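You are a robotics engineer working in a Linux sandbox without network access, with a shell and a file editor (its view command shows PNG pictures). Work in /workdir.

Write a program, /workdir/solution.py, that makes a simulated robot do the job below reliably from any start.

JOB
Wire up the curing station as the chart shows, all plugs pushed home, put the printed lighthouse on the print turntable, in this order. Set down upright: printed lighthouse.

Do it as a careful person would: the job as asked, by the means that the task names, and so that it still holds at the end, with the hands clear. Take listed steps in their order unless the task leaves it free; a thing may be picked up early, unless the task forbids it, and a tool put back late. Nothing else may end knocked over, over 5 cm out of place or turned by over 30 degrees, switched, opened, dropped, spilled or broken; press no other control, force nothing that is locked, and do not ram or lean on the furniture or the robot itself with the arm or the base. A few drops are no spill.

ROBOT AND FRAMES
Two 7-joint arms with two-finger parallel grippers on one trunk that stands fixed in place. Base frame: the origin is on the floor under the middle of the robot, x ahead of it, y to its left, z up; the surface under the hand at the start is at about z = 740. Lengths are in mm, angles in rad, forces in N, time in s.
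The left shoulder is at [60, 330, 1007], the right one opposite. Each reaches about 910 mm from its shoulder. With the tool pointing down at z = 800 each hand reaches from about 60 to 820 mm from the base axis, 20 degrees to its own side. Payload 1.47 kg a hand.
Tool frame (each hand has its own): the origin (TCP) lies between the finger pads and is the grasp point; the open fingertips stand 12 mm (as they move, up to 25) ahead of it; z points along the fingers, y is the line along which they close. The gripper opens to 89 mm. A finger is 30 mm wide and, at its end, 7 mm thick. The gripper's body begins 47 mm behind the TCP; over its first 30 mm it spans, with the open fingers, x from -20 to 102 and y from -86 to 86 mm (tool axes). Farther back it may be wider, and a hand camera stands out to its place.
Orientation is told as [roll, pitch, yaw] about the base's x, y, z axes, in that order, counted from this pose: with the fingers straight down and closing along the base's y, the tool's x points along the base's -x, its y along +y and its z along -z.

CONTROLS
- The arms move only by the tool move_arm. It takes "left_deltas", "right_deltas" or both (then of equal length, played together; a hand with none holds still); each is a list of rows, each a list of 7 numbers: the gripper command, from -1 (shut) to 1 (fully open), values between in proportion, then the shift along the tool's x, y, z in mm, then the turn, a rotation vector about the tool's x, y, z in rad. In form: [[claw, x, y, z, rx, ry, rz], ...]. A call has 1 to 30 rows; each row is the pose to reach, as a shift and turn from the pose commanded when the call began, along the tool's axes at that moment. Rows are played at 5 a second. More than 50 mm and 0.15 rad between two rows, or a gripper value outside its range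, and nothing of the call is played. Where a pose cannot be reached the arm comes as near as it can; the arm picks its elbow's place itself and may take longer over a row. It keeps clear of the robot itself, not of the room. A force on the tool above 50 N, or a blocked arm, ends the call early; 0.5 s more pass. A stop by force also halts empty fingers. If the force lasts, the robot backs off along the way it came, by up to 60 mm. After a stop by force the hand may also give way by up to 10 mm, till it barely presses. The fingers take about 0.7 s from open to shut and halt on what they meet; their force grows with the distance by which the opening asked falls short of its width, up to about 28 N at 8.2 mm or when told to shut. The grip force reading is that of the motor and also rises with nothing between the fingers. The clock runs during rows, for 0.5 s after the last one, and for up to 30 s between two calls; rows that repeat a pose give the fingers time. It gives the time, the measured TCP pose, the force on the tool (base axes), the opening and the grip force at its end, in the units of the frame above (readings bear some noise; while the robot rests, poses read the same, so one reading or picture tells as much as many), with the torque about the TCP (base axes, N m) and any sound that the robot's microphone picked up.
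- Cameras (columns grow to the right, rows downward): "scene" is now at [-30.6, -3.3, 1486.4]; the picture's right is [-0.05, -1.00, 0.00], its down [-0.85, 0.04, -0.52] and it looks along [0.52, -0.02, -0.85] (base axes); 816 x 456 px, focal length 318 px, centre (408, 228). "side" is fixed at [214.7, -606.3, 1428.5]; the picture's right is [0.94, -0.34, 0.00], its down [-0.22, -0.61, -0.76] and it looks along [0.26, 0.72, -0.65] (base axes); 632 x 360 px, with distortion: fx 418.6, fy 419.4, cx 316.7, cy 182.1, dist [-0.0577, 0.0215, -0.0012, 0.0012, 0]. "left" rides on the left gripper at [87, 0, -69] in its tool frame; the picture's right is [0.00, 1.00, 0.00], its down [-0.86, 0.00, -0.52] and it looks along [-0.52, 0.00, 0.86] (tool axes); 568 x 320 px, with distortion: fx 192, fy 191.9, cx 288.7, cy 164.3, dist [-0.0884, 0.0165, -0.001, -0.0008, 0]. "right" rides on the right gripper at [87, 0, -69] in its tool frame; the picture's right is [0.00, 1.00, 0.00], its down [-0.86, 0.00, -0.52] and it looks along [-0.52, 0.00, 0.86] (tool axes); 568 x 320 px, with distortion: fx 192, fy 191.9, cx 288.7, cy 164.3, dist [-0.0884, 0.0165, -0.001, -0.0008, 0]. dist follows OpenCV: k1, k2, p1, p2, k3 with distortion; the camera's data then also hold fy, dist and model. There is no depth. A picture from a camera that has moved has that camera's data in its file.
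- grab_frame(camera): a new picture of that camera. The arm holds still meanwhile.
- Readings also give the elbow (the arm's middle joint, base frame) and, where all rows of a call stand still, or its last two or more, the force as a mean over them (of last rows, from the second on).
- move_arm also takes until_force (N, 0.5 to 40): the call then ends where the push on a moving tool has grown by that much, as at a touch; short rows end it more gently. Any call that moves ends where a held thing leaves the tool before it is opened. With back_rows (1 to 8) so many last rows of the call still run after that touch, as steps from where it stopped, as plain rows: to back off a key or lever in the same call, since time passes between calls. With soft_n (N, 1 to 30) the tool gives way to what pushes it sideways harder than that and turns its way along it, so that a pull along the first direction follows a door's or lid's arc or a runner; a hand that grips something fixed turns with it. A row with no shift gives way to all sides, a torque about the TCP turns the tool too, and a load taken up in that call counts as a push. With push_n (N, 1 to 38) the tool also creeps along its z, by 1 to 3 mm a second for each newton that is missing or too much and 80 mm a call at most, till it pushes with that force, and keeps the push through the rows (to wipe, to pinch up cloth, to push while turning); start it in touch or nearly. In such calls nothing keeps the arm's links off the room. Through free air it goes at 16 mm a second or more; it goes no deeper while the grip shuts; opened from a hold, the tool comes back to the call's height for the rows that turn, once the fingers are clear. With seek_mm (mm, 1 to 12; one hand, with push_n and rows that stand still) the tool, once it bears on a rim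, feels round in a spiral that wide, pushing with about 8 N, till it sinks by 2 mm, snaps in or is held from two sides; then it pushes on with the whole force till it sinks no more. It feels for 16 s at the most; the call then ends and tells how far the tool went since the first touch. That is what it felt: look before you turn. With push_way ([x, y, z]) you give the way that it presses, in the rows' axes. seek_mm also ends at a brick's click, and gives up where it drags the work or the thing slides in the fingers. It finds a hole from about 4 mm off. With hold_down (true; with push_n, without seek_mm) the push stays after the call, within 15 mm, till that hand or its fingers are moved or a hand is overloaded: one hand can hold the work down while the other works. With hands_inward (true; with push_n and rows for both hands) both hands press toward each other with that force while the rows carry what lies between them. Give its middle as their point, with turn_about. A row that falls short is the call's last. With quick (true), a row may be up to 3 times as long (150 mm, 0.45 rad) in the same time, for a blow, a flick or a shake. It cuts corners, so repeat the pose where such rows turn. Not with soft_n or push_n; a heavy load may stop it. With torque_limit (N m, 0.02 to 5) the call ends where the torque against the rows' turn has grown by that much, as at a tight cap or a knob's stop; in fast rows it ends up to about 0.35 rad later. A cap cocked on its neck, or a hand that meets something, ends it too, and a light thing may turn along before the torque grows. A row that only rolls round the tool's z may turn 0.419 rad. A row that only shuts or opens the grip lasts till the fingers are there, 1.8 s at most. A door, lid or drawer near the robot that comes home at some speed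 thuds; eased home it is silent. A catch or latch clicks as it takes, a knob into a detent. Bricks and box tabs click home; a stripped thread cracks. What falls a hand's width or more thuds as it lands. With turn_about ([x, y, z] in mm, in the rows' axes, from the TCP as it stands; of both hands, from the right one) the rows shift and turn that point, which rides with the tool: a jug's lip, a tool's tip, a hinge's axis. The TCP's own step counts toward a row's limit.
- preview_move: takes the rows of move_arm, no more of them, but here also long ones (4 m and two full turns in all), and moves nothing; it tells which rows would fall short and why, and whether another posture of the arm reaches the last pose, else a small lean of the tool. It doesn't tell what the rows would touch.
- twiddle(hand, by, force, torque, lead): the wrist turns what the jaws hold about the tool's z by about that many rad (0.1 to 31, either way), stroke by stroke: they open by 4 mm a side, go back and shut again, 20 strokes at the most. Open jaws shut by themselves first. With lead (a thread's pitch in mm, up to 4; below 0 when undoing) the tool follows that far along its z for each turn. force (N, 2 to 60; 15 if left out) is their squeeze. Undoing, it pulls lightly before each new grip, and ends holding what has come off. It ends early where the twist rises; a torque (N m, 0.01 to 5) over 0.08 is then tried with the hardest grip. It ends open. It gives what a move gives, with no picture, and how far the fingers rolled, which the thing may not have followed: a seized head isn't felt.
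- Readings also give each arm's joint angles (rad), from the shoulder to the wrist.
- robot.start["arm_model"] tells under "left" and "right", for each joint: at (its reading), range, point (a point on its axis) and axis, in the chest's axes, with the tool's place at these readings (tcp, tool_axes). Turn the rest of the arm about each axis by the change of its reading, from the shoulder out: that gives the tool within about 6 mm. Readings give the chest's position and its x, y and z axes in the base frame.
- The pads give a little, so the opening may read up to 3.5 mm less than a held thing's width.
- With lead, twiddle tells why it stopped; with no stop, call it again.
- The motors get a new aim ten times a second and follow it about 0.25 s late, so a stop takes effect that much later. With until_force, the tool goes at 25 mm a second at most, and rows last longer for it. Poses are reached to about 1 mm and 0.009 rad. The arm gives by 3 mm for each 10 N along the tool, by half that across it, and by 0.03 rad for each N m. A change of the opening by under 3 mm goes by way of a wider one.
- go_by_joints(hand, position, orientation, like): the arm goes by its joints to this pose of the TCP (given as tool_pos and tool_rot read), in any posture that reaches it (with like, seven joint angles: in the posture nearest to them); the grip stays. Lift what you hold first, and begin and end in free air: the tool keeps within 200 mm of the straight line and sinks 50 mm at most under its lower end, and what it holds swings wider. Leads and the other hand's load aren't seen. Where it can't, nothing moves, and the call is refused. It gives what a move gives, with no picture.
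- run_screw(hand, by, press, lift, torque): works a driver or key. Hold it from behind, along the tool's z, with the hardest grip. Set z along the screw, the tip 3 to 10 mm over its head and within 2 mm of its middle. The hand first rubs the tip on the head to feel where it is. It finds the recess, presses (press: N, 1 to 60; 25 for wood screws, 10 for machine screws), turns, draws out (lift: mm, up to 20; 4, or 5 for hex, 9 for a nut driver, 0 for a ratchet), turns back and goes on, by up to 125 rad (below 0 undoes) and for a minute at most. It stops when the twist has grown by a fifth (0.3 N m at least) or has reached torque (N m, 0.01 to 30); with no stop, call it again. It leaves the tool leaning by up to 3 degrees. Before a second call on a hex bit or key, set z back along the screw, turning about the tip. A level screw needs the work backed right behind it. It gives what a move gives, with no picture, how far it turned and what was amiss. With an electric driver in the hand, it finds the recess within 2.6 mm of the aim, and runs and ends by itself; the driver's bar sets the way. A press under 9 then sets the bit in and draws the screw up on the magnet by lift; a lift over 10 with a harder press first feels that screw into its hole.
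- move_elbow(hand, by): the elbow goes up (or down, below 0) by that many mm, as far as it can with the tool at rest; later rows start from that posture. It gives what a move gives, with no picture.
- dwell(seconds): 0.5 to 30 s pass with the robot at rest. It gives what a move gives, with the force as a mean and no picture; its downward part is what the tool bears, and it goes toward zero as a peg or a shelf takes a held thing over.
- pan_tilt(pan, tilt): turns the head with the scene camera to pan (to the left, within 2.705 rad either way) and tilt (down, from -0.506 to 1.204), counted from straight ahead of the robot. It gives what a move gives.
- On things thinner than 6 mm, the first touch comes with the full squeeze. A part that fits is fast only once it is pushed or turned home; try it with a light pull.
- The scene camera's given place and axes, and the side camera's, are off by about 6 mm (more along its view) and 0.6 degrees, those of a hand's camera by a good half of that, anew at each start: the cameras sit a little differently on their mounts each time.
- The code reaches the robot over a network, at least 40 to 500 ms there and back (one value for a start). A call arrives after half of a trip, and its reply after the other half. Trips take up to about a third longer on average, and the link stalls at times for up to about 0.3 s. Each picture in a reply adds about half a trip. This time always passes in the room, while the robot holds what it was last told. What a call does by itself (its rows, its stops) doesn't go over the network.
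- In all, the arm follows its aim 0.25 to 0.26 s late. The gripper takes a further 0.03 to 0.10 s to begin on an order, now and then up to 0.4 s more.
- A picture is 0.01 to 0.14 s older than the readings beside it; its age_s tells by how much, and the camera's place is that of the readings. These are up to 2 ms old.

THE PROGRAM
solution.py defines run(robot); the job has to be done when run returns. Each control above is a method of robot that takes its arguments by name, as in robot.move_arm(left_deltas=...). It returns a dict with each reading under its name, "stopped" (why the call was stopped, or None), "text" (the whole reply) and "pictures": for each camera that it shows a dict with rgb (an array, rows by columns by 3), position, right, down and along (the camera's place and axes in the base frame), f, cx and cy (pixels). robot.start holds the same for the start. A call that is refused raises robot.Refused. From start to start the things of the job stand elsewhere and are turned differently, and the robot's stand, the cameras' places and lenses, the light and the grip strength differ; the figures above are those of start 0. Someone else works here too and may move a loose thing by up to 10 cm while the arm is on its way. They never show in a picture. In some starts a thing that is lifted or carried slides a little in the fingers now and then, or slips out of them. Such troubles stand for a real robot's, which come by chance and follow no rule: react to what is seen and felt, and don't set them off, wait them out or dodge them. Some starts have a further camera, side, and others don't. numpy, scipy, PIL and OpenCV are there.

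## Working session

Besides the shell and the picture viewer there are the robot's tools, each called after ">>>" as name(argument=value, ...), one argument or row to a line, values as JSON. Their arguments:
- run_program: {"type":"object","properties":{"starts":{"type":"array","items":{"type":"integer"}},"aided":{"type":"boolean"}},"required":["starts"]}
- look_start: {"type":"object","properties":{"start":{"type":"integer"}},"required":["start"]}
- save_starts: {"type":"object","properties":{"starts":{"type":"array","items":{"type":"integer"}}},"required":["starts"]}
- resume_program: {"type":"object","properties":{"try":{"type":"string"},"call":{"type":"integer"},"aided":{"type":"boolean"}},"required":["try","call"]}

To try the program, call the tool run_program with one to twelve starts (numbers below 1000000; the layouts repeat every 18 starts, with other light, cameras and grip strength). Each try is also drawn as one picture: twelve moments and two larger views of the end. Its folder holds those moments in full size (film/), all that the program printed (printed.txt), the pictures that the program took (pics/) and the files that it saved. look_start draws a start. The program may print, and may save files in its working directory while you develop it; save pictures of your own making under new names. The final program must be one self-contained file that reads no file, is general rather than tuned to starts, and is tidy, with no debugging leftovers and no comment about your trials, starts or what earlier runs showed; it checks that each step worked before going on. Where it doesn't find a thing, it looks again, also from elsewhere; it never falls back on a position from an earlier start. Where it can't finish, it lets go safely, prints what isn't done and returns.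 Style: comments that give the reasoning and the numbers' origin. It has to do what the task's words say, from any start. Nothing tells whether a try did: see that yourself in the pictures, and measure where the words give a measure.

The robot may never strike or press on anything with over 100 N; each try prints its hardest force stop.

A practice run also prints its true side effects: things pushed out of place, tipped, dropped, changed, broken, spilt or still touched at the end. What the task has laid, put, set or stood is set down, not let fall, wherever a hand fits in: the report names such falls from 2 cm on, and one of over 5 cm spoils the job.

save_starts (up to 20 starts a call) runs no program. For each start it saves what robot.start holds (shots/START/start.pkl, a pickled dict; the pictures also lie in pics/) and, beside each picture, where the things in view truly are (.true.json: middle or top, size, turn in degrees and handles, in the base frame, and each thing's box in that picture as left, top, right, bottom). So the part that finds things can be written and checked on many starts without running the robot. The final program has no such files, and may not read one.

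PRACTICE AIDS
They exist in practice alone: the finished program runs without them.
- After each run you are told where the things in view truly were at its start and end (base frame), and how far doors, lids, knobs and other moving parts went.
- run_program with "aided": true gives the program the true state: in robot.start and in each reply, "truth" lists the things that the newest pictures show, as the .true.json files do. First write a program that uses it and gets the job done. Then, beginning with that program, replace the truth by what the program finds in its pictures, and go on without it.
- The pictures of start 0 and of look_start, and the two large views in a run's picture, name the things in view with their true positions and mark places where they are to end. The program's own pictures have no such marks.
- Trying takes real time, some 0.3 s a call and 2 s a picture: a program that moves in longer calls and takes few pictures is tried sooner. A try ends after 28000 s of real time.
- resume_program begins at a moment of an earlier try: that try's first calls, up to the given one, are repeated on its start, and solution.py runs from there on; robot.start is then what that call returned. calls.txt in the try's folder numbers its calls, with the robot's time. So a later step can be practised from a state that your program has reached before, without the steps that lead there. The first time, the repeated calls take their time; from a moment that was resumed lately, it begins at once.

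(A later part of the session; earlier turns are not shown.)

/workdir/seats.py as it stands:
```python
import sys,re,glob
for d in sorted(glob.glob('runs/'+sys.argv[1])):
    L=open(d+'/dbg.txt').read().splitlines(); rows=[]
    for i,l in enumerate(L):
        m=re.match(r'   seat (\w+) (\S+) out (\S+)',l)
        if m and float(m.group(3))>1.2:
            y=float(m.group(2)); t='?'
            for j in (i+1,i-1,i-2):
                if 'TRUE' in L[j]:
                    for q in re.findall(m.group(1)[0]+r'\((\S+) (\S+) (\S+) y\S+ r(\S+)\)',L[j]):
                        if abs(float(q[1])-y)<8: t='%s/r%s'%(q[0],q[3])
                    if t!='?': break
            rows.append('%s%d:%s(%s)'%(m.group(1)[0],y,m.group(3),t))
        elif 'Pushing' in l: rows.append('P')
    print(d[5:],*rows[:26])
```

>>> run_program(
  starts=[109,118,120,121,122,123,124,125,119,117],
  aided=true,
)

```text
start 109: the program ran to its end; ended at 773 s after 317 calls; force stops 0; side effects: none; picture: runs/017_start109/film.png
truly, at the start (base frame, mm): red lead middle [423.0, 17.0, 744.0]; red plug middle [514.0, 78.0, 747.0], turned -57.0 degrees; red plug middle [549.0, 23.0, 747.0], turned -57.0 degrees; green lead middle [379.0, -183.0, 743.0]; green plug middle [500.0, -179.0, 747.0], turned -104.0 degrees; green plug middle [484.0, -243.0, 747.0], turned -104.0 degrees; blue lead middle [287.0, 150.0, 743.0]; blue plug middle [397.0, 198.0, 747.0], turned -82.0 degrees; blue plug middle [406.0, 133.0, 747.0], turned -82.0 degrees; yellow lead middle [364.0, -1.0, 743.0]; yellow plug middle [483.0, -20.0, 747.0], turned -115.0 degrees; yellow plug middle [455.0, -80.0, 747.0], turned -115.0 degrees; printed lighthouse middle [501.0, 272.0, 770.0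], turned -73.0 degrees; print turntable top [626.0, -205.0, 816.0], turned -90.0 degrees; enamel pot middle [328.0, 430.0, 761.0], turned -90.0 degrees
truly, at the end (base frame, mm): red lead middle [469.0, 156.0, 758.0]; red plug middle [569.0, 255.0, 776.0], turned -90.0 degrees; red plug middle [569.0, 34.0, 776.0], turned -90.0 degrees; green lead middle [463.0, -107.0, 756.0]; green plug middle [569.0, -12.0, 776.0], turned -90.0 degrees; green plug middle [569.0, -205.0, 776.0], turned -90.0 degrees; blue lead middle [462.0, 40.0, 758.0]; blue plug middle [569.0, 135.0, 776.0], turned -90.0 degrees; blue plug middle [569.0, -58.0, 776.0], turned -90.0 degrees; yellow lead middle [467.0, -216.0, 758.0]; yellow plug middle [569.0, -104.0, 777.0], turned -90.0 degrees; yellow plug middle [569.0, -325.0, 776.0], turned -90.0 degrees; printed lighthouse middle [628.0, -207.0, 846.0], turned -120.0 degrees; print turntable top [626.0, -205.0, 816.0], turned -90.0 degrees; enamel pot middle [328.0, 430.0, 761.0], turned -90.0 degrees; short mould wall middle [369.0, -495.0, 773.0], turned -90.0 degrees
Done.
cpu 122 s, wall 18:09 +1969

start 118: the program ran to its end; ended at 1092 s after 505 calls; force stops 0; side effects: cure print tipped; printed lighthouse was let fall 5 cm into its place; picture: runs/017_start118/film.png
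truly, at the start (base frame, mm): red lead middle [427.0, 189.0, 743.0]; red plug middle [540.0, 148.0, 747.0], turned -125.0 degrees; red plug middle [502.0, 94.0, 747.0], turned -125.0 degrees; green lead middle [432.0, -220.0, 743.0]; green plug middle [538.0, -162.0, 747.0], turned -77.0 degrees; green plug middle [553.0, -227.0, 747.0], turned -77.0 degrees; blue lead middle [370.0, 226.0, 744.0]; blue plug middle [451.0, 316.0, 747.0], turned -58.0 degrees; blue plug middle [486.0, 259.0, 747.0], turned -57.0 degrees; yellow lead middle [488.0, 8.0, 743.0]; yellow plug middle [604.0, -23.0, 747.0], turned -121.0 degrees; yellow plug middle [571.0, -80.0, 747.0], turned -121.0 degrees; printed lighthouse middle [499.0, 387.0, 770.0], turned -158.0 degrees; print turntable top [676.0, -105.0, 816.0], turned -90.0 degrees; short mould wall middle [465.0, -395.0, 773.0], turned -90.0 degrees; short mould wall middle [419.0, -395.0, 773.0], turned -90.0 degrees
truly, at the end (base frame, mm): red lead middle [517.0, 243.0, 757.0]; red plug middle [619.0, 355.0, 776.0], turned -90.0 degrees; red plug middle [619.0, 134.0, 776.0], turned -90.0 degrees; green lead middle [513.0, -10.0, 757.0]; green plug middle [619.0, 88.0, 776.0], turned -90.0 degrees; green plug middle [619.0, -105.0, 776.0], turned -90.0 degrees; blue lead middle [513.0, 137.0, 757.0]; blue plug middle [619.0, 235.0, 776.0], turned -90.0 degrees; blue plug middle [619.0, 42.0, 776.0], turned -90.0 degrees; yellow lead middle [517.0, -112.0, 755.0]; yellow plug middle [618.0, -4.0, 775.0], turned -90.0 degrees; yellow plug middle [619.0, -225.0, 776.0], turned -90.0 degrees; printed lighthouse middle [542.0, -63.0, 754.0], turned 80.0 degrees; print turntable top [676.0, -105.0, 816.0], turned -90.0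 degrees; enamel pot middle [378.0, 530.0, 761.0], turned -90.0 degrees; short mould wall middle [419.0, -395.0, 773.0], turned -90.0 degrees
Trying anew: no plug can be taken as things are seen from here.
Trying anew: no plug can be taken as things are seen from here.
Trying anew: no plug can be taken as things are seen from here.
Trying anew: no plug can be taken as things are seen from here.
Trying anew: stopped in row 1 (right hand): the held thing left the tool; the commanded pose is now the measured one.
Pushing the yellow plug home again.
Trying anew: an arm fell short of its goal.
While letting go: an arm fell short of its goal.
Trying anew: the lighthouse lies on its side.
Trying anew: the lighthouse lies on its side.
Trying anew: the lighthouse lies on its side.
Trying anew: the lighthouse lies on its side.
Trying anew: the lighthouse lies on its side.
Trying anew: the lighthouse lies on its side.
Trying anew: the lighthouse lies on its side.
Giving up: the lighthouse could not be moved.
cpu 338 s, wall 18:10 +2067

start 120: the program ran to its end; ended at 803 s after 318 calls; force stops 0; side effects: none; picture: runs/017_start120/film.png
truly, at the start (base frame, mm): red lead middle [416.0, 139.0, 744.0]; red plug middle [522.0, 196.0, 747.0], turned -75.0 degrees; red plug middle [537.0, 132.0, 747.0], turned -79.0 degrees; green lead middle [471.0, -97.0, 743.0]; green plug middle [591.0, -107.0, 747.0], turned -111.0 degrees; green plug middle [568.0, -169.0, 747.0], turned -111.0 degrees; blue lead middle [304.0, 247.0, 741.0]; blue plug middle [424.0, 261.0, 747.0], turned -99.0 degrees; blue plug middle [413.0, 196.0, 747.0], turned -99.0 degrees; yellow lead middle [432.0, 67.0, 744.0]; yellow plug middle [552.0, 75.0, 747.0], turned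 -100.0 degrees; yellow plug middle [539.0, 11.0, 747.0], turned -102.0 degrees; printed lighthouse middle [480.0, 423.0, 770.0], turned 153.0 degrees; print turntable top [676.0, -55.0, 816.0], turned -90.0 degrees; short mould wall middle [465.0, -345.0, 773.0], turned -90.0 degrees; short mould wall middle [419.0, -345.0, 773.0], turned -90.0 degrees
truly, at the end (base frame, mm): red lead middle [516.0, 292.0, 757.0]; red plug middle [618.0, 405.0, 776.0], turned -90.0 degrees; red plug middle [618.0, 184.0, 777.0], turned -90.0 degrees; green lead middle [512.0, 40.0, 758.0]; green plug middle [619.0, 138.0, 776.0], turned -90.0 degrees; green plug middle [619.0, -55.0, 775.0], turned -90.0 degrees; blue lead middle [513.0, 187.0, 756.0]; blue plug middle [619.0, 285.0, 776.0], turned -90.0 degrees; blue plug middle [619.0, 92.0, 776.0], turned -90.0 degrees; yellow lead middle [517.0, -65.0, 760.0]; yellow plug middle [619.0, -175.0, 777.0], turned 90.0 degrees; yellow plug middle [619.0, 46.0, 776.0], turned 90.0 degrees; printed lighthouse middle [609.0, -53.0, 812.0], turned 119.0 degrees; print turntable top [676.0, -55.0, 816.0], turned -90.0 degrees; enamel pot middle [378.0, 580.0, 761.0], turned -90.0 degrees; red tape gun middle [562.0, 599.0, 769.0], turned 10.0 degrees
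Trying anew: an arm fell short of its goal.
Trying anew: the lighthouse lies on its side.
Trying anew: the lighthouse lies on its side.
Trying anew: the lighthouse lies on its side.
Trying anew: the lighthouse lies on its side.
Trying anew: the lighthouse lies on its side.
Trying anew: the lighthouse lies on its side.
Giving up: the lighthouse could not be moved.
cpu 133 s, wall 18:10 +1518

start 121: the program ran to its end; ended at 785 s after 292 calls; force stops 0; side effects: none; picture: runs/017_start121/film.png
truly, at the start (base frame, mm): red lead middle [352.0, -30.0, 743.0]; red plug middle [444.0, 48.0, 747.0], turned -65.0 degrees; red plug middle [471.0, -11.0, 747.0], turned -65.0 degrees; green lead middle [344.0, -249.0, 744.0]; green plug middle [464.0, -264.0, 747.0], turned -113.0 degrees; green plug middle [438.0, -325.0, 747.0], turned -113.0 degrees; blue lead middle [343.0, 157.0, 743.0]; blue plug middle [460.0, 185.0, 747.0], turned -92.0 degrees; blue plug middle [457.0, 119.0, 747.0], turned -92.0 degrees; yellow lead middle [393.0, -211.0, 743.0]; yellow plug middle [496.0, -147.0, 747.0], turned -76.0 degrees; yellow plug middle [513.0, -211.0, 747.0], turned -76.0 degrees; printed lighthouse middle [349.0, 69.0, 770.0], turned -111.0 degrees; print turntable top [576.0, -255.0, 816.0], turned -90.0 degrees; short mould wall middle [365.0, -545.0, 773.0], turned -90.0 degrees; long mould wall middle [411.0, -545.0, 773.0], turned -90.0 degrees
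truly, at the end (base frame, mm): red lead middle [416.0, 94.0, 756.0]; red plug middle [519.0, 205.0, 776.0], turned -90.0 degrees; red plug middle [517.0, -16.0, 776.0], turned -91.0 degrees; green lead middle [413.0, -156.0, 756.0]; green plug middle [519.0, -62.0, 776.0], turned -90.0 degrees; green plug middle [519.0, -255.0, 776.0], turned -90.0 degrees; blue lead middle [412.0, -10.0, 758.0]; blue plug middle [519.0, 85.0, 776.0], turned -90.0 degrees; blue plug middle [517.0, -108.0, 776.0], turned -90.0 degrees; yellow lead middle [417.0, -266.0, 756.0]; yellow plug middle [519.0, -154.0, 776.0], turned -90.0 degrees; yellow plug middle [519.0, -375.0, 776.0], turned -90.0 degrees; printed lighthouse middle [577.0, -254.0, 846.0], turned -112.0 degrees; print turntable top [576.0, -255.0, 816.0], turned -90.0 degrees; enamel pot middle [278.0, 380.0, 761.0], turned -90.0 degrees; enamel pot middle [273.0, 460.0, 761.0], turned -90.0 degrees
Done.
cpu 104 s, wall 17:35 +1681

start 122: the program ran to its end; ended at 882 s after 309 calls; force stops 0; side effects: none; picture: runs/017_start122/film.png
truly, at the start (base frame, mm): red lead middle [349.0, 6.0, 743.0]; red plug middle [465.0, 40.0, 747.0], turned -89.0 degrees; red plug middle [466.0, -26.0, 747.0], turned -89.0 degrees; green lead middle [348.0, -214.0, 743.0]; green plug middle [465.0, -243.0, 747.0], turned -120.0 degrees; green plug middle [432.0, -300.0, 747.0], turned -120.0 degrees; blue lead middle [359.0, 117.0, 743.0]; blue plug middle [432.0, 213.0, 747.0], turned -53.0 degrees; blue plug middle [471.0, 160.0, 747.0], turned -53.0 degrees; yellow lead middle [321.0, -92.0, 743.0]; yellow plug middle [439.0, -120.0, 747.0], turned -119.0 degrees; yellow plug middle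 [406.0, -178.0, 747.0], turned -119.0 degrees; printed lighthouse middle [429.0, 286.0, 770.0], turned -128.0 degrees; print turntable top [576.0, -205.0, 816.0], turned -90.0 degrees; wiring chart middle [759.0, -160.0, 873.0], turned -87.0 degrees; long mould wall middle [411.0, -495.0, 773.0], turned -90.0 degrees
truly, at the end (base frame, mm): red lead middle [416.0, 146.0, 758.0]; red plug middle [518.0, 255.0, 776.0], turned -90.0 degrees; red plug middle [519.0, 34.0, 776.0], turned -90.0 degrees; green lead middle [413.0, -106.0, 757.0]; green plug middle [518.0, -12.0, 776.0], turned -90.0 degrees; green plug middle [519.0, -205.0, 776.0], turned -90.0 degrees; blue lead middle [412.0, 40.0, 756.0]; blue plug middle [518.0, 135.0, 776.0], turned -90.0 degrees; blue plug middle [518.0, -58.0, 775.0], turned -90.0 degrees; yellow lead middle [417.0, -213.0, 756.0]; yellow plug middle [519.0, -104.0, 776.0], turned -90.0 degrees; yellow plug middle [519.0, -325.0, 776.0], turned -90.0 degrees; printed lighthouse middle [577.0, -204.0, 846.0], turned -179.0 degrees; print turntable top [576.0, -205.0, 816.0], turned -90.0 degrees; short mould wall middle [319.0, -495.0, 773.0], turned -90.0 degrees; short mould wall middle [365.0, -495.0, 773.0], turned -90.0 degrees
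Done.
cpu 116 s, wall 18:47 +2037

start 123: the program ran to its end; ended at 777 s after 327 calls; force stops 0; side effects: none; picture: runs/017_start123/film.png
truly, at the start (base frame, mm): red lead middle [360.0, 147.0, 743.0]; red plug middle [479.0, 165.0, 747.0], turned -97.0 degrees; red plug middle [471.0, 100.0, 747.0], turned -97.0 degrees; green lead middle [329.0, -166.0, 743.0]; green plug middle [450.0, -163.0, 747.0], turned -105.0 degrees; green plug middle [433.0, -227.0, 747.0], turned -105.0 degrees; blue lead middle [358.0, 314.0, 743.0]; blue plug middle [479.0, 314.0, 747.0], turned -106.0 degrees; blue plug middle [461.0, 250.0, 747.0], turned -106.0 degrees; yellow lead middle [367.0, -20.0, 743.0]; yellow plug middle [487.0, -28.0, 747.0], turned -109.0 degrees; yellow plug middle [465.0, -90.0, 747.0], turned -109.0 degrees; printed lighthouse middle [344.0, 415.0, 770.0], turned -93.0 degrees; print turntable top [576.0, -105.0, 816.0], turned -90.0 degrees; red tape gun middle [462.0, 549.0, 769.0], turned 10.0 degrees; enamel pot middle [278.0, 530.0, 761.0], turned -90.0 degrees
truly, at the end (base frame, mm): red lead middle [417.0, 244.0, 757.0]; red plug middle [519.0, 355.0, 776.0], turned -90.0 degrees; red plug middle [519.0, 134.0, 776.0], turned -90.0 degrees; green lead middle [413.0, -6.0, 756.0]; green plug middle [519.0, 88.0, 776.0], turned -90.0 degrees; green plug middle [519.0, -105.0, 776.0], turned -90.0 degrees; blue lead middle [413.0, 140.0, 756.0]; blue plug middle [519.0, 235.0, 776.0], turned -90.0 degrees; blue plug middle [519.0, 42.0, 776.0], turned -90.0 degrees; yellow lead middle [417.0, -113.0, 756.0]; yellow plug middle [519.0, -4.0, 776.0], turned -90.0 degrees; yellow plug middle [519.0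, -225.0, 776.0], turned -90.0 degrees; printed lighthouse middle [509.0, -103.0, 812.0], turned -95.0 degrees; print turntable top [576.0, -105.0, 816.0], turned -90.0 degrees; enamel pot middle [278.0, 530.0, 761.0], turned -90.0 degrees; short mould wall middle [319.0, -395.0, 773.0], turned -90.0 degrees
Pushing the blue plug home again.
Trying anew: an arm fell short of its goal.
Trying anew: the lighthouse lies on its side.
Trying anew: the lighthouse lies on its side.
Trying anew: the lighthouse lies on its side.
Giving up: the lighthouse could not be moved.
cpu 116 s, wall 18:45 +1748

start 124: the program ran to its end; ended at 675 s after 302 calls; force stops 0; side effects: none; picture: runs/017_start124/film.png
truly, at the start (base frame, mm): red lead middle [494.0, 86.0, 744.0]; red plug middle [619.0, 89.0, 747.0], turned -104.0 degrees; red plug middle [594.0, 26.0, 747.0], turned -101.0 degrees; green lead middle [508.0, -291.0, 743.0]; green plug middle [627.0, -275.0, 747.0], turned -98.0 degrees; green plug middle [618.0, -340.0, 747.0], turned -98.0 degrees; blue lead middle [482.0, 124.0, 744.0]; blue plug middle [573.0, 202.0, 747.0], turned -65.0 degrees; blue plug middle [602.0, 143.0, 747.0], turned -67.0 degrees; yellow lead middle [459.0, -109.0, 743.0]; yellow plug middle [579.0, -116.0, 747.0], turned -109.0 degrees; yellow plug middle [558.0, -178.0, 747.0], turned -109.0 degrees; printed lighthouse middle [610.0, 309.0, 770.0], turned -7.0 degrees; print turntable top [726.0, -205.0, 816.0], turned -90.0 degrees; enamel pot middle [428.0, 430.0, 761.0], turned -90.0 degrees; short mould wall middle [469.0, -495.0, 773.0], turned -90.0 degrees
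truly, at the end (base frame, mm): red lead middle [567.0, 143.0, 757.0]; red plug middle [669.0, 255.0, 776.0], turned -90.0 degrees; red plug middle [668.0, 34.0, 777.0], turned -90.0 degrees; green lead middle [563.0, -106.0, 757.0]; green plug middle [668.0, -12.0, 775.0], turned -90.0 degrees; green plug middle [669.0, -205.0, 776.0], turned -90.0 degrees; blue lead middle [563.0, 38.0, 756.0]; blue plug middle [669.0, 135.0, 776.0], turned -90.0 degrees; blue plug middle [669.0, -58.0, 776.0], turned -90.0 degrees; yellow lead middle [567.0, -213.0, 756.0]; yellow plug middle [669.0, -104.0, 776.0], turned -90.0 degrees; yellow plug middle [669.0, -325.0, 775.0], turned -90.0 degrees; printed lighthouse middle [728.0, -205.0, 846.0], turned -52.0 degrees; print turntable top [726.0, -205.0, 816.0], turned -90.0 degrees; enamel pot middle [428.0, 430.0, 761.0], turned -90.0 degrees; enamel pot middle [423.0, 510.0, 761.0], turned -90.0 degrees
Pushing the yellow plug home again.
Done.
cpu 100 s, wall 18:08 +1281

start 125: the program ran to its end; ended at 854 s after 339 calls; force stops 0; side effects: none; picture: runs/017_start125/film.png
truly, at the start (base frame, mm): red lead middle [352.0, -14.0, 744.0]; red plug middle [442.0, 66.0, 747.0], turned -66.0 degrees; red plug middle [472.0, 6.0, 747.0], turned -65.0 degrees; green lead middle [321.0, -231.0, 743.0]; green plug middle [441.0, -229.0, 747.0], turned -105.0 degrees; green plug middle [424.0, -293.0, 747.0], turned -105.0 degrees; blue lead middle [331.0, 218.0, 743.0]; blue plug middle [456.0, 239.0, 747.0], turned -117.0 degrees; blue plug middle [426.0, 180.0, 747.0], turned -117.0 degrees; yellow lead middle [353.0, -67.0, 744.0]; yellow plug middle [474.0, -58.0, 747.0], turned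 -102.0 degrees; yellow plug middle [460.0, -121.0, 747.0], turned -97.0 degrees; printed lighthouse middle [275.0, 253.0, 770.0], turned 103.0 degrees; print turntable top [576.0, -205.0, 816.0], turned -90.0 degrees; long mould wall middle [411.0, -495.0, 773.0], turned -90.0 degrees; long mould wall middle [457.0, -495.0, 773.0], turned -90.0 degrees
truly, at the end (base frame, mm): red lead middle [417.0, 144.0, 757.0]; red plug middle [518.0, 255.0, 776.0], turned -90.0 degrees; red plug middle [519.0, 34.0, 776.0], turned -90.0 degrees; green lead middle [412.0, -109.0, 758.0]; green plug middle [518.0, -12.0, 776.0], turned -90.0 degrees; green plug middle [519.0, -205.0, 776.0], turned -90.0 degrees; blue lead middle [430.0, 34.0, 761.0]; blue plug middle [518.0, 135.0, 776.0], turned 91.0 degrees; blue plug middle [519.0, -58.0, 776.0], turned 90.0 degrees; yellow lead middle [417.0, -216.0, 757.0]; yellow plug middle [519.0, -104.0, 776.0], turned -90.0 degrees; yellow plug middle [519.0, -325.0, 776.0], turned -90.0 degrees; printed lighthouse middle [577.0, -204.0, 846.0], turned 52.0 degrees; print turntable top [576.0, -205.0, 816.0], turned -90.0 degrees; short mould wall middle [319.0, -495.0, 773.0], turned -90.0 degrees; short mould wall middle [365.0, -495.0, 773.0], turned -90.0 degrees
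The blue lead is caught.
Done.
cpu 123 s, wall 17:35 +2292

start 119: the program ran to its end; ended at 717 s after 312 calls; force stops 0; side effects: none; picture: runs/017_start119/film.png
truly, at the start (base frame, mm): red lead middle [312.0, -28.0, 744.0]; red plug middle [429.0, 30.0, 747.0], turned -79.0 degrees; red plug middle [420.0, -38.0, 747.0], turned -69.0 degrees; green lead middle [264.0, -92.0, 745.0]; green plug middle [382.0, -119.0, 747.0], turned -119.0 degrees; green plug middle [349.0, -178.0, 747.0], turned -122.0 degrees; blue lead middle [353.0, 197.0, 743.0]; blue plug middle [457.0, 259.0, 747.0], turned -75.0 degrees; blue plug middle [473.0, 195.0, 747.0], turned -75.0 degrees; yellow lead middle [340.0, -92.0, 754.0]; yellow plug middle [451.0, -84.0, 749.0], turned -102.0 degrees; yellow plug middle [457.0, -134.0, 750.0], turned -106.0 degrees; printed lighthouse middle [390.0, 290.0, 770.0], turned -68.0 degrees; print turntable top [576.0, -205.0, 816.0], turned -90.0 degrees; long mould wall middle [457.0, -495.0, 773.0], turned -90.0 degrees; long mould wall middle [411.0, -495.0, 773.0], turned -90.0 degrees
truly, at the end (base frame, mm): red lead middle [417.0, 146.0, 756.0]; red plug middle [519.0, 255.0, 776.0], turned -90.0 degrees; red plug middle [518.0, 34.0, 776.0], turned -90.0 degrees; green lead middle [413.0, -106.0, 757.0]; green plug middle [518.0, -12.0, 776.0], turned 159.0 degrees; green plug middle [519.0, -205.0, 776.0], turned -90.0 degrees; blue lead middle [412.0, 36.0, 758.0]; blue plug middle [519.0, 135.0, 776.0], turned -90.0 degrees; blue plug middle [519.0, -58.0, 776.0], turned -90.0 degrees; yellow lead middle [418.0, -214.0, 756.0]; yellow plug middle [519.0, -104.0, 776.0], turned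 -90.0 degrees; yellow plug middle [519.0, -325.0, 776.0], turned -90.0 degrees; printed lighthouse middle [575.0, -204.0, 846.0], turned -119.0 degrees; print turntable top [576.0, -205.0, 816.0], turned -90.0 degrees; short mould wall middle [319.0, -495.0, 773.0], turned -90.0 degrees; enamel pot middle [278.0, 430.0, 761.0], turned -90.0 degrees
Done.
cpu 115 s, wall 17:34 +1455

start 117: the program ran to its end; ended at 787 s after 340 calls; force stops 0; side effects: none; picture: runs/017_start117/film.png
truly, at the start (base frame, mm): red lead middle [259.0, 121.0, 743.0]; red plug middle [373.0, 161.0, 747.0], turned -86.0 degrees; red plug middle [377.0, 95.0, 747.0], turned -86.0 degrees; green lead middle [294.0, -128.0, 743.0]; green plug middle [413.0, -106.0, 747.0], turned -96.0 degrees; green plug middle [406.0, -172.0, 747.0], turned -96.0 degrees; blue lead middle [329.0, 296.0, 743.0]; blue plug middle [449.0, 284.0, 747.0], turned -112.0 degrees; blue plug middle [424.0, 222.0, 747.0], turned -112.0 degrees; yellow lead middle [309.0, -35.0, 743.0]; yellow plug middle [405.0, 38.0, 747.0], turned -68.0 degrees; yellow plug middle [429.0, -23.0, 747.0], turned -68.0 degrees; printed lighthouse middle [369.0, 384.0, 770.0], turned -177.0 degrees; print turntable top [576.0, -105.0, 816.0], turned -90.0 degrees; long mould wall middle [457.0, -395.0, 773.0], turned -90.0 degrees; long mould wall middle [411.0, -395.0, 773.0], turned -90.0 degrees
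truly, at the end (base frame, mm): red lead middle [416.0, 243.0, 757.0]; red plug middle [519.0, 355.0, 776.0], turned -90.0 degrees; red plug middle [519.0, 134.0, 776.0], turned -90.0 degrees; green lead middle [413.0, -6.0, 756.0]; green plug middle [518.0, 88.0, 775.0], turned -90.0 degrees; green plug middle [519.0, -105.0, 776.0], turned -90.0 degrees; blue lead middle [413.0, 137.0, 756.0]; blue plug middle [518.0, 235.0, 775.0], turned -90.0 degrees; blue plug middle [519.0, 42.0, 776.0], turned -90.0 degrees; yellow lead middle [418.0, -116.0, 756.0]; yellow plug middle [518.0, -4.0, 777.0], turned -90.0 degrees; yellow plug middle [519.0, -225.0, 776.0], turned -90.0 degrees; printed lighthouse middle [511.0, -103.0, 812.0], turned -177.0 degrees; print turntable top [576.0, -105.0, 816.0], turned -90.0 degrees; enamel pot middle [278.0, 530.0, 761.0], turned -90.0 degrees; short mould wall middle [319.0, -395.0, 773.0], turned -90.0 degrees
Pushing the blue plug home again.
Pushing the yellow plug home again.
Trying anew: an arm fell short of its goal.
Trying anew: the lighthouse lies on its side.
Trying anew: the lighthouse lies on its side.
Trying anew: the lighthouse lies on its side.
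Trying anew: the lighthouse lies on its side.
Trying anew: the lighthouse lies on its side.
Trying anew: the lighthouse lies on its side.
Giving up: the lighthouse could not be moved.
cpu 121 s, wall 17:35 +1902
```

```bash
cd /workdir; for s in 118 123; do grep -m1 -B7 -A3 'fell short' runs/017_start$s/dbg.txt | grep -v PIC | sed "s/out of reach, approached as far as the arm can/SHORT/" | cut -c1-330; echo; done; for s in 120 117; do grep -m1 -B1 'fell short' runs/017_start$s/dbg.txt | head -1| sed "s/out of reach, approached as far as the arm can/SHORT/" | cut -c1-330; done; python3 seats.py '017*' | cut -c1-250; grep -c UNWOUND runs/017*/dbg.txt | tr '\n' ' '
```

```text
     #483 t1056 l to (-200.7 388.7 45.0 y19 r17) -> (-199.9 387.1 44.1 y18 r17) F [-0.2, 0.1, 0.0] gap 48.0 {'until_force': 3.0}  
   tower (-200.9 388.5 0.0 y0 r90) 0.9
     #485 t1057 l to (-200.9 388.5 45.0 y19 r17) -> (-201.1 389.1 45.2 y18 r17) F [0.4, 0.1, 0.3] gap 48.0 {'until_force': 3.0}  
     #486 t1058 l to (-201.1 389.1 45.2 y18 r17) -> (-201.0 389.1 45.3 y18 r17) F [-0.1, 0.5, 2.0] gap 26.4   
     #487 t1066 l to (-158.0 -82.7 82.0 y-27 r17) -> (-157.2 -81.3 80.7 y-27 r17) F [-0.2, -0.7, 0.3] gap 26.4   
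     #488 t1070 l to (42.5 -170.0 141.0 y-35 r17) -> (-5.7 -168.3 139.5 y-35 r17) F [-0.1, 0.4, -0.2] gap 26.4   {'left hand SHORT': 'row 18 (row 18: joint 1 at its end (1 is at the shoulder); short by 15.0 mm and 0.0 rad)'}
>> Trying anew: an arm fell short of its goal.
     #489 t1072 l to (-5.7 -168.3 36.0 y-35 r17) -> (-6.4 -168.5 120.9 y-35 r17) F [0.1, 0.3, 1.0] gap 26.4 {'until_force': 2.5} stopped in row 7 (left hand): the force on the tool changed by as much as w 
     #490 t1073 l to (-6.4 -168.5 120.9 y-35 r17) -> (-6.4 -168.5 120.9 y-35 r17) F [-0.1, -0.3, 0.0] gap 48.0   
     #491 t1075 l to (-6.4 -168.5 175.9 y-35 r17) -> (-5.3 -165.0 163.5 y-35 r17) F [0.2, -0.1, 0.1] gap 48.0   {'left hand SHORT': 'row 4 (row 4: joint 1 at its end (1 is at the shoulder); short by 14.0 mm and 0.0 rad)'}

     #305 t742 l to (-254.3 391.1 45.0 y0 r7) -> (-254.7 393.3 45.6 y0 r7) F [0.0, 0.1, -0.4] gap 48.0 {'until_force': 3.0}  
   tower (-254.7 391.3 0.0 y0 r90) 0.89
     #307 t744 l to (-254.7 391.3 45.0 y0 r7) -> (-254.9 391.6 44.3 y0 r7) F [-0.3, -0.2, -0.4] gap 48.0 {'until_force': 3.0}  
     #308 t745 l to (-254.9 391.6 44.3 y0 r7) -> (-254.9 391.7 44.3 y-0 r7) F [-0.6, 0.3, -0.3] gap 26.1   
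     #309 t752 l to (-166.4 -82.3 82.0 y0 r7) -> (-164.4 -83.3 84.0 y0 r7) F [-0.2, 0.9, -0.4] gap 26.1   
     #310 t756 l to (42.5 -170.0 141.0 y0 r7) -> (-23.7 -168.0 143.7 y1 r7) F [0.1, -0.8, -0.9] gap 26.1   {'left hand SHORT': 'row 17 (row 17: joint 1 at its end (1 is at the shoulder); short by 16.0 mm and 0.0 rad)'}
>> Trying anew: an arm fell short of its goal.
     #311 t760 l to (-23.7 -168.0 36.0 y1 r7) -> (-23.9 -168.2 86.9 y0 r7) F [0.0, 0.0, 0.1] gap 26.1 {'until_force': 2.5} stopped in row 16 (left hand): the force on the tool changed by as much as  
     #312 t761 l to (-23.9 -168.2 86.9 y0 r7) -> (-23.9 -168.2 86.9 y1 r7) F [0.0, 0.2, -0.1] gap 47.9   
     #313 t762 l to (-23.9 -168.2 141.9 y1 r7) -> (-23.5 -167.9 142.2 y0 r7) F [-0.4, 0.0, -0.1] gap 47.9   

     #301 t780 l to (42.5 -170.0 141.0 y0 r7) -> (-23.1 -168.3 143.2 y0 r7) F [-0.5, -0.1, -1.1] gap 26.4   {'left hand SHORT': 'row 17 (row 17: joint 1 at its end (1 is at the shoulder); short by 16.0 mm and 0.0 rad)'}
     #323 t767 l to (42.5 -170.0 141.0 y0 r7) -> (-21.9 -167.3 141.8 y0 r7) F [-1.0, 0.4, -0.1] gap 26.4   {'left hand SHORT': 'row 17 (row 17: joint 1 at its end (1 is at the shoulder); short by 14.0 mm and 0.0 rad)'}
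017_start109 r290:1.46(-13.9/r0)
017_start117 r290:1.24(-14.6/r0) b170:2.02(-15.5/r-3) y-290:1.75(-14.3/r0) b170:2.89(?) P y-290:1.74(?) P b170:1.62(-15.5/r-2) y-290:1.33(-14.3/r0)
017_start118 r290:1.28(-13.8/r0) y-69:6.45(-20.1/r-2) y-290:1.31(-14.3/r0) y-69:7.29(?) P
017_start119 g-170:1.37(-13.5/r0) y-290:1.21(-13.6/r0)
017_start120 r290:1.57(-15.2/r-1)
017_start121 r290:1.21(-13.4/r0) r69:1.52(-15.9/r0) b-23:1.29(-16.1/r-1)
017_start122 r290:1.39(-15.2/r-1)
017_start123 b170:1.95(-15.5/r-2) b170:2.02(?) P
017_start124 r290:1.64(-13.9/r0) y-290:2.62(-15.1/r-3) y-290:3.17(?) P r290:1.25(-13.9/r0) y-290:1.31(-15.1/r-2)
017_start125 b170:1.31(-14.6/r0) g23:1.23(-14.7/r1)
runs/017_start109/dbg.txt:0 runs/017_start117/dbg.txt:0 runs/017_start118/dbg.txt:2 runs/017_start119/dbg.txt:0 runs/017_start120/dbg.txt:0 runs/017_start121/dbg.txt:0 runs/017_start122/dbg.txt:0 runs/017_start123/dbg.txt:1 runs/017_start124/dbg.txt:1 runs/017_start125/dbg.txt:0 
```

```bash
cd /workdir && ls && wc -l src/*.py && cat src/a_head.py src/g_arms.py
```

```text
ba0.py
ba1.py
brief.py
build.py
dev.py
devtail.py
e1.py
fit.py
fit2.py
geo.py
ins.py
land.py
lay.py
lib0.py
lib1.py
mont.py
obs.pkl
old
pics
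rs.py
runs
seats.py
sh.py
shots
solution.py
src
start0
surveys.pkl
t.py
t2.py
top.py
tp.py
tr.py
v
   96 src/a_head.py
  107 src/b_view.py
  130 src/c_station.py
  105 src/d_shapes.py
   82 src/e_bench.py
  195 src/e_survey.py
  123 src/f_grasp.py
  151 src/g_arms.py
  196 src/h_plan.py
  423 src/i_job.py
  136 src/j_tower.py
 1744 total
"""Wire the curing station as its chart shows, then stand the lighthouse on the turntable."""
import contextlib
import functools
import itertools
from collections import Counter, namedtuple

import cv2
import numpy as np
from scipy import ndimage, sparse
from scipy.optimize import least_squares
from scipy.sparse.csgraph import dijkstra
from scipy.spatial.transform import Rotation

# ---------------------------------------------------------------- the bench and its things (mm)
# The station's boxes are screwed down in one row.  All work is planned in the station's frame:
# origin on the bench under the middle of the timer's front, x into the boxes, y along the row.
# Sizes were measured by triangulation with the hand cameras.
BENCH_Z = 740.0                                 # in the base frame; the sockets refine it
RING_Z, PIN_Z = 35.2, 35.8                      # height of a socket's ring and of a seated plug
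PORT_Y = (69.0, 23.0, -23.0, -69.0)             # timer ports 1 to 4
DEVICE_Y = (290.0, 170.0, -170.0, -290.0)       # the devices' sockets
SOCKET_Y = PORT_Y + DEVICE_Y
RING_RADIUS, HOLE_RADIUS = 11.0, 3.4

# Hue (degrees), chroma (against the white-balanced bench) and allowed hue error of each colour.
# Red and yellow get a narrow gate because the wood of the bench's edge lies between them.
COLOURS = {'red': (2, 0.68, 14), 'yellow': (48, 0.82, 11), 'green': (132, 0.35, 30),
           'blue': (-138, 0.55, 20), 'purple': (-95, 0.30, 17)}
LEADS = ('red', 'yellow', 'green', 'blue')
HANDS = ('left', 'right')
SIDE = {'left': 1.0, 'right': -1.0}
TOOL_DOWN = np.diag([-1.0, 1.0, -1.0])          # tool axes at roll = pitch = yaw = 0
AHEAD, LEFT, UP = np.eye(3)


class Trouble(Exception):
    """A step did not work out; the caller looks again and tries anew."""


def turned(rotvec):
    return Rotation.from_rotvec(rotvec).as_matrix()


def euler(roll, pitch, yaw):
    return Rotation.from_euler('xyz', [roll, pitch, yaw]).as_matrix()


def heading(yaw):
    return np.array([np.cos(yaw), np.sin(yaw), 0.0])


def wrap(angle):
    return (angle + np.pi) % (2 * np.pi) - np.pi


def norm(vector):
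    return float(np.linalg.norm(vector))


class Frame:
    """A place with three axes (the columns of a matrix)."""

    def __init__(self, place=np.zeros(3), axes=np.eye(3)):
        self.place, self.axes = np.array(place, float), axes

    def outer(self, points):
        """Points given in this frame, told in the frame that it stands in."""
        return self.place + np.asarray(points) @ self.axes.T

    def inner(self, points):
        return (np.asarray(points) - self.place) @ self.axes

    def carry(self, frame):
        return Frame(self.outer(frame.place), self.axes @ frame.axes)

    def relate(self, frame):
        return Frame(self.inner(frame.place), self.axes.T @ frame.axes)

    def nudged(self, step):
        """This frame shifted and turned (rotation vector) along its own axes."""
        return self.carry(Frame(step[:3], turned(step[3:])))

    @property
    def yaw(self):
        return float(np.arctan2(self.axes[1, 0], self.axes[0, 0]))

    @property
    def rise(self):
        """The angle by which the x axis points above level."""
        return float(np.arcsin(np.clip(self.axes[2, 0], -1, 1)))


def level_frame(x, y, z, yaw):
    return Frame([x, y, z], euler(0.0, 0.0, yaw))


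# ---------------------------------------------------------------- the arms
TRAVEL_Z = 140.0            # TCP height at which the fingers pass over everything on the bench


class Arms:
    """Moves the hands through grip frames given in the station's frame."""
    POSTURE = [1.2, -0.5, -0.6, 2.1, -0.3, 1.5, -2.45]      # of either arm: elbow up, joints far from their ends

    def __init__(self, robot):
        self.robot, self.reading = robot, robot.start
        self.station = {hand: Frame() for hand in HANDS}
        self.mount = {hand: np.zeros(6) for hand in HANDS}
        self.opening = {hand: self.gap(hand) for hand in HANDS}
        self.heard = ''

    def grip(self, hand):
        return self.station[hand].relate(Frame(self.reading[f'{hand}_tool_pos'], euler(*self.reading[f'{hand}_tool_rot'])))

    def gap(self, hand):
        return self.reading[f'{hand}_finger_gap']

    def look(self, hand):
        return View(self.robot.grab_frame(camera=hand)['pictures'][hand], self.station[hand], self.mount[hand])

    @property
    def shoulders(self):
        return {hand: flat(self.station[hand].inner([60.0, 330.0 * SIDE[hand], 0.0])) for hand in HANDS}

    def stretch(self, hand, places):
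        """The level distance from the shoulder; the arm reaches about 725 mm with the tool down."""
        return np.abs(flat(np.array(places)) - self.shoulders[hand])

    def parked(self, hand):
        """High beside the robot: out of the other arm's way and of the scene camera's sight."""
        return self.station[hand].relate(Frame([330.0, 400.0 * SIDE[hand], 1050.0]))

    def rise(self, hand):
        """The way straight up to the height of travel."""
        here = self.grip(hand)
        return [at_height(here, TRAVEL_Z)] if here.place[2] < TRAVEL_Z - 10 else []

    def alone(self, hand, way):
        """The ways of both hands: one rises and goes its way, the other gets out of it."""
        other = HANDS[1 - HANDS.index(hand)]
        return {hand: self.rise(hand) + list(way), other: self.rise(other) + [self.parked(other)]}

    def _between(self, hand, way, step, turn):
        """Frames from the present one along the way, at most step and turn apart."""
        def coordinates(frame):
            roll, pitch, yaw = Rotation.from_matrix(frame.axes).as_euler('xyz')
            # The wrist turns far outward but little inward, so yaw is counted accordingly.
            return np.array([*frame.place, roll, pitch, SIDE[hand] * (wrap(SIDE[hand] * yaw - 1.3) + 1.3)])

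        corners = [coordinates(frame) for frame in [self.grip(hand)] + list(way)]
        frames = []
        for start, end in zip(corners, corners[1:]):
            count = int(max(norm(end[:3] - start[:3]) / step, np.abs(end[3:] - start[3:]).sum() / turn)) + 1
            frames += [Frame(at[:3], euler(*at[3:])) for at in np.linspace(start, end, count + 1)[1:]]
        return frames

    def _rows(self, hand, start, frames):
        claw = float(np.clip(self.opening[hand] / 44.5 - 1, -1, 1))
        steps = [start.relate(frame) for frame in frames]
        return [[claw, *(TOOL_DOWN @ step.place).tolist(),
                 *(TOOL_DOWN @ Rotation.from_matrix(step.axes).as_rotvec()).tolist()] for step in steps]

    def _paths(self, ways, step, turn):
        paths = {hand: self._between(hand, way, step, turn) for hand, way in ways.items()}
        length = max(map(len, paths.values()))
        return {hand: path + path[-1:] * (length - len(path)) for hand, path in paths.items()}

    def _play(self, starts, paths, **options):
        """One call of move_arm; returns why it was stopped, if it was."""
        try:
            self.reading = self.robot.move_arm(**options, **{
                f'{hand}_deltas': self._rows(hand, starts[hand], path) for hand, path in paths.items()})
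        except self.robot.Refused as refusal:
            raise Trouble(f'a move was refused ({refusal})')
        self.heard += self.reading.get('heard') or ''
        dbg_move(self, paths, options)  #dbg
        return self.reading['stopped']

    def reaches(self, ways):
        paths = self._paths(ways, 400.0, 0.8)
        try:
            reply = self.robot.preview_move(**{f'{hand}_deltas': self._rows(hand, self.grip(hand), path[:30])
                                               for hand, path in paths.items()})
        except self.robot.Refused:
            return False
        dbg('   preview', {k: v for k, v in reply.items() if 'short' in k} or reply['text'][:60])  #dbg
        return not any('fall short' in key for key in reply)

    def move_both(self, ways, step=45.0, **options):
        """Plays the ways; tells whether the touch that until_force asks for ended them."""
        paths = self._paths(ways, step, 0.13)
        if step > 10.0:         # after quick rows the arm needs one more to settle
            paths = {hand: path + path[-1:] for hand, path in paths.items()}
        starts = {hand: self.grip(hand) for hand in ways}
        while any(paths.values()):
            stopped = self._play(starts, {hand: path[:30] for hand, path in paths.items()}, **options)
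            if stopped and 'as much as was asked' in stopped:
                return True
            if stopped:
                raise Trouble(stopped)
            starts = {hand: path[:30][-1] for hand, path in paths.items()}
            paths = {hand: path[30:] for hand, path in paths.items()}
        if any(norm(self.grip(hand).place - way[-1].place) > 12.0 for hand, way in ways.items()):
            raise Trouble('an arm fell short of its goal')
        return False

    def move(self, hand, *way, step=45.0, **options):
        return self.move_both({hand: way}, step, **options)

    def move_alone(self, hand, *way):
        self.move_both(self.alone(hand, way))

    def set_fingers(self, hand, opening):
        self.opening[hand] = opening
        self.move(hand, self.grip(hand), step=1.0)

    def make_ready(self, hand):
        """The hand rises; it shuts with its next move, when no cable is left between the fingers."""
        if self.rise(hand):
            self.move(hand, *self.rise(hand))
        self.opening[hand] = 0.0
        # Where two of its axes line up, the arm may slip into a posture in which it reaches little.
        if np.abs(np.subtract(self.reading[f'{hand}_joint angles'], self.POSTURE))[:5].max() > 2.0:
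            for frame in (at_height(self.grip(hand), 300.0), self.parked(hand)):
                with contextlib.suppress(Trouble):
                    self.move(hand, frame)
            if self.grip(hand).place[2] > 250.0:        # going by joints, the tool may sink by 50 mm
                with contextlib.suppress(self.robot.Refused):
                    self.reading = self.robot.go_by_joints(
                        hand=hand, position=self.station[hand].outer(self.parked(hand).place).tolist(),
                        orientation=[0.0, 0.0, 0.0], like=self.POSTURE)
                    dbg('   UNWOUND', hand, self.reading[f'{hand}_joint angles'], self.reading['stopped'])  #dbg

    def seek(self, hand):
        """Feels for a hole ahead and pushes into it; the caller judges by the outcome."""
        here = self.grip(hand)
        self._play({hand: here}, {hand: [here]}, push_n=20.0, seek_mm=5.0, push_way=(TOOL_DOWN @ here.axes[0]).tolist())

    def press(self, hand, force):
        """Sets the force with which the held plug is pushed ahead; a stop by force leaves a pull or a push."""
        for _ in range(4):
            missing = force + (self.reading[f'{hand}_wrist_force'] @ self.station[hand].axes)[0]
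            if abs(missing) < 1.5:
                return
            self.move(hand, shifted(self.grip(hand), missing / 2.6 * AHEAD), step=10.0)     # it gives 1 mm for 2.2 N
```

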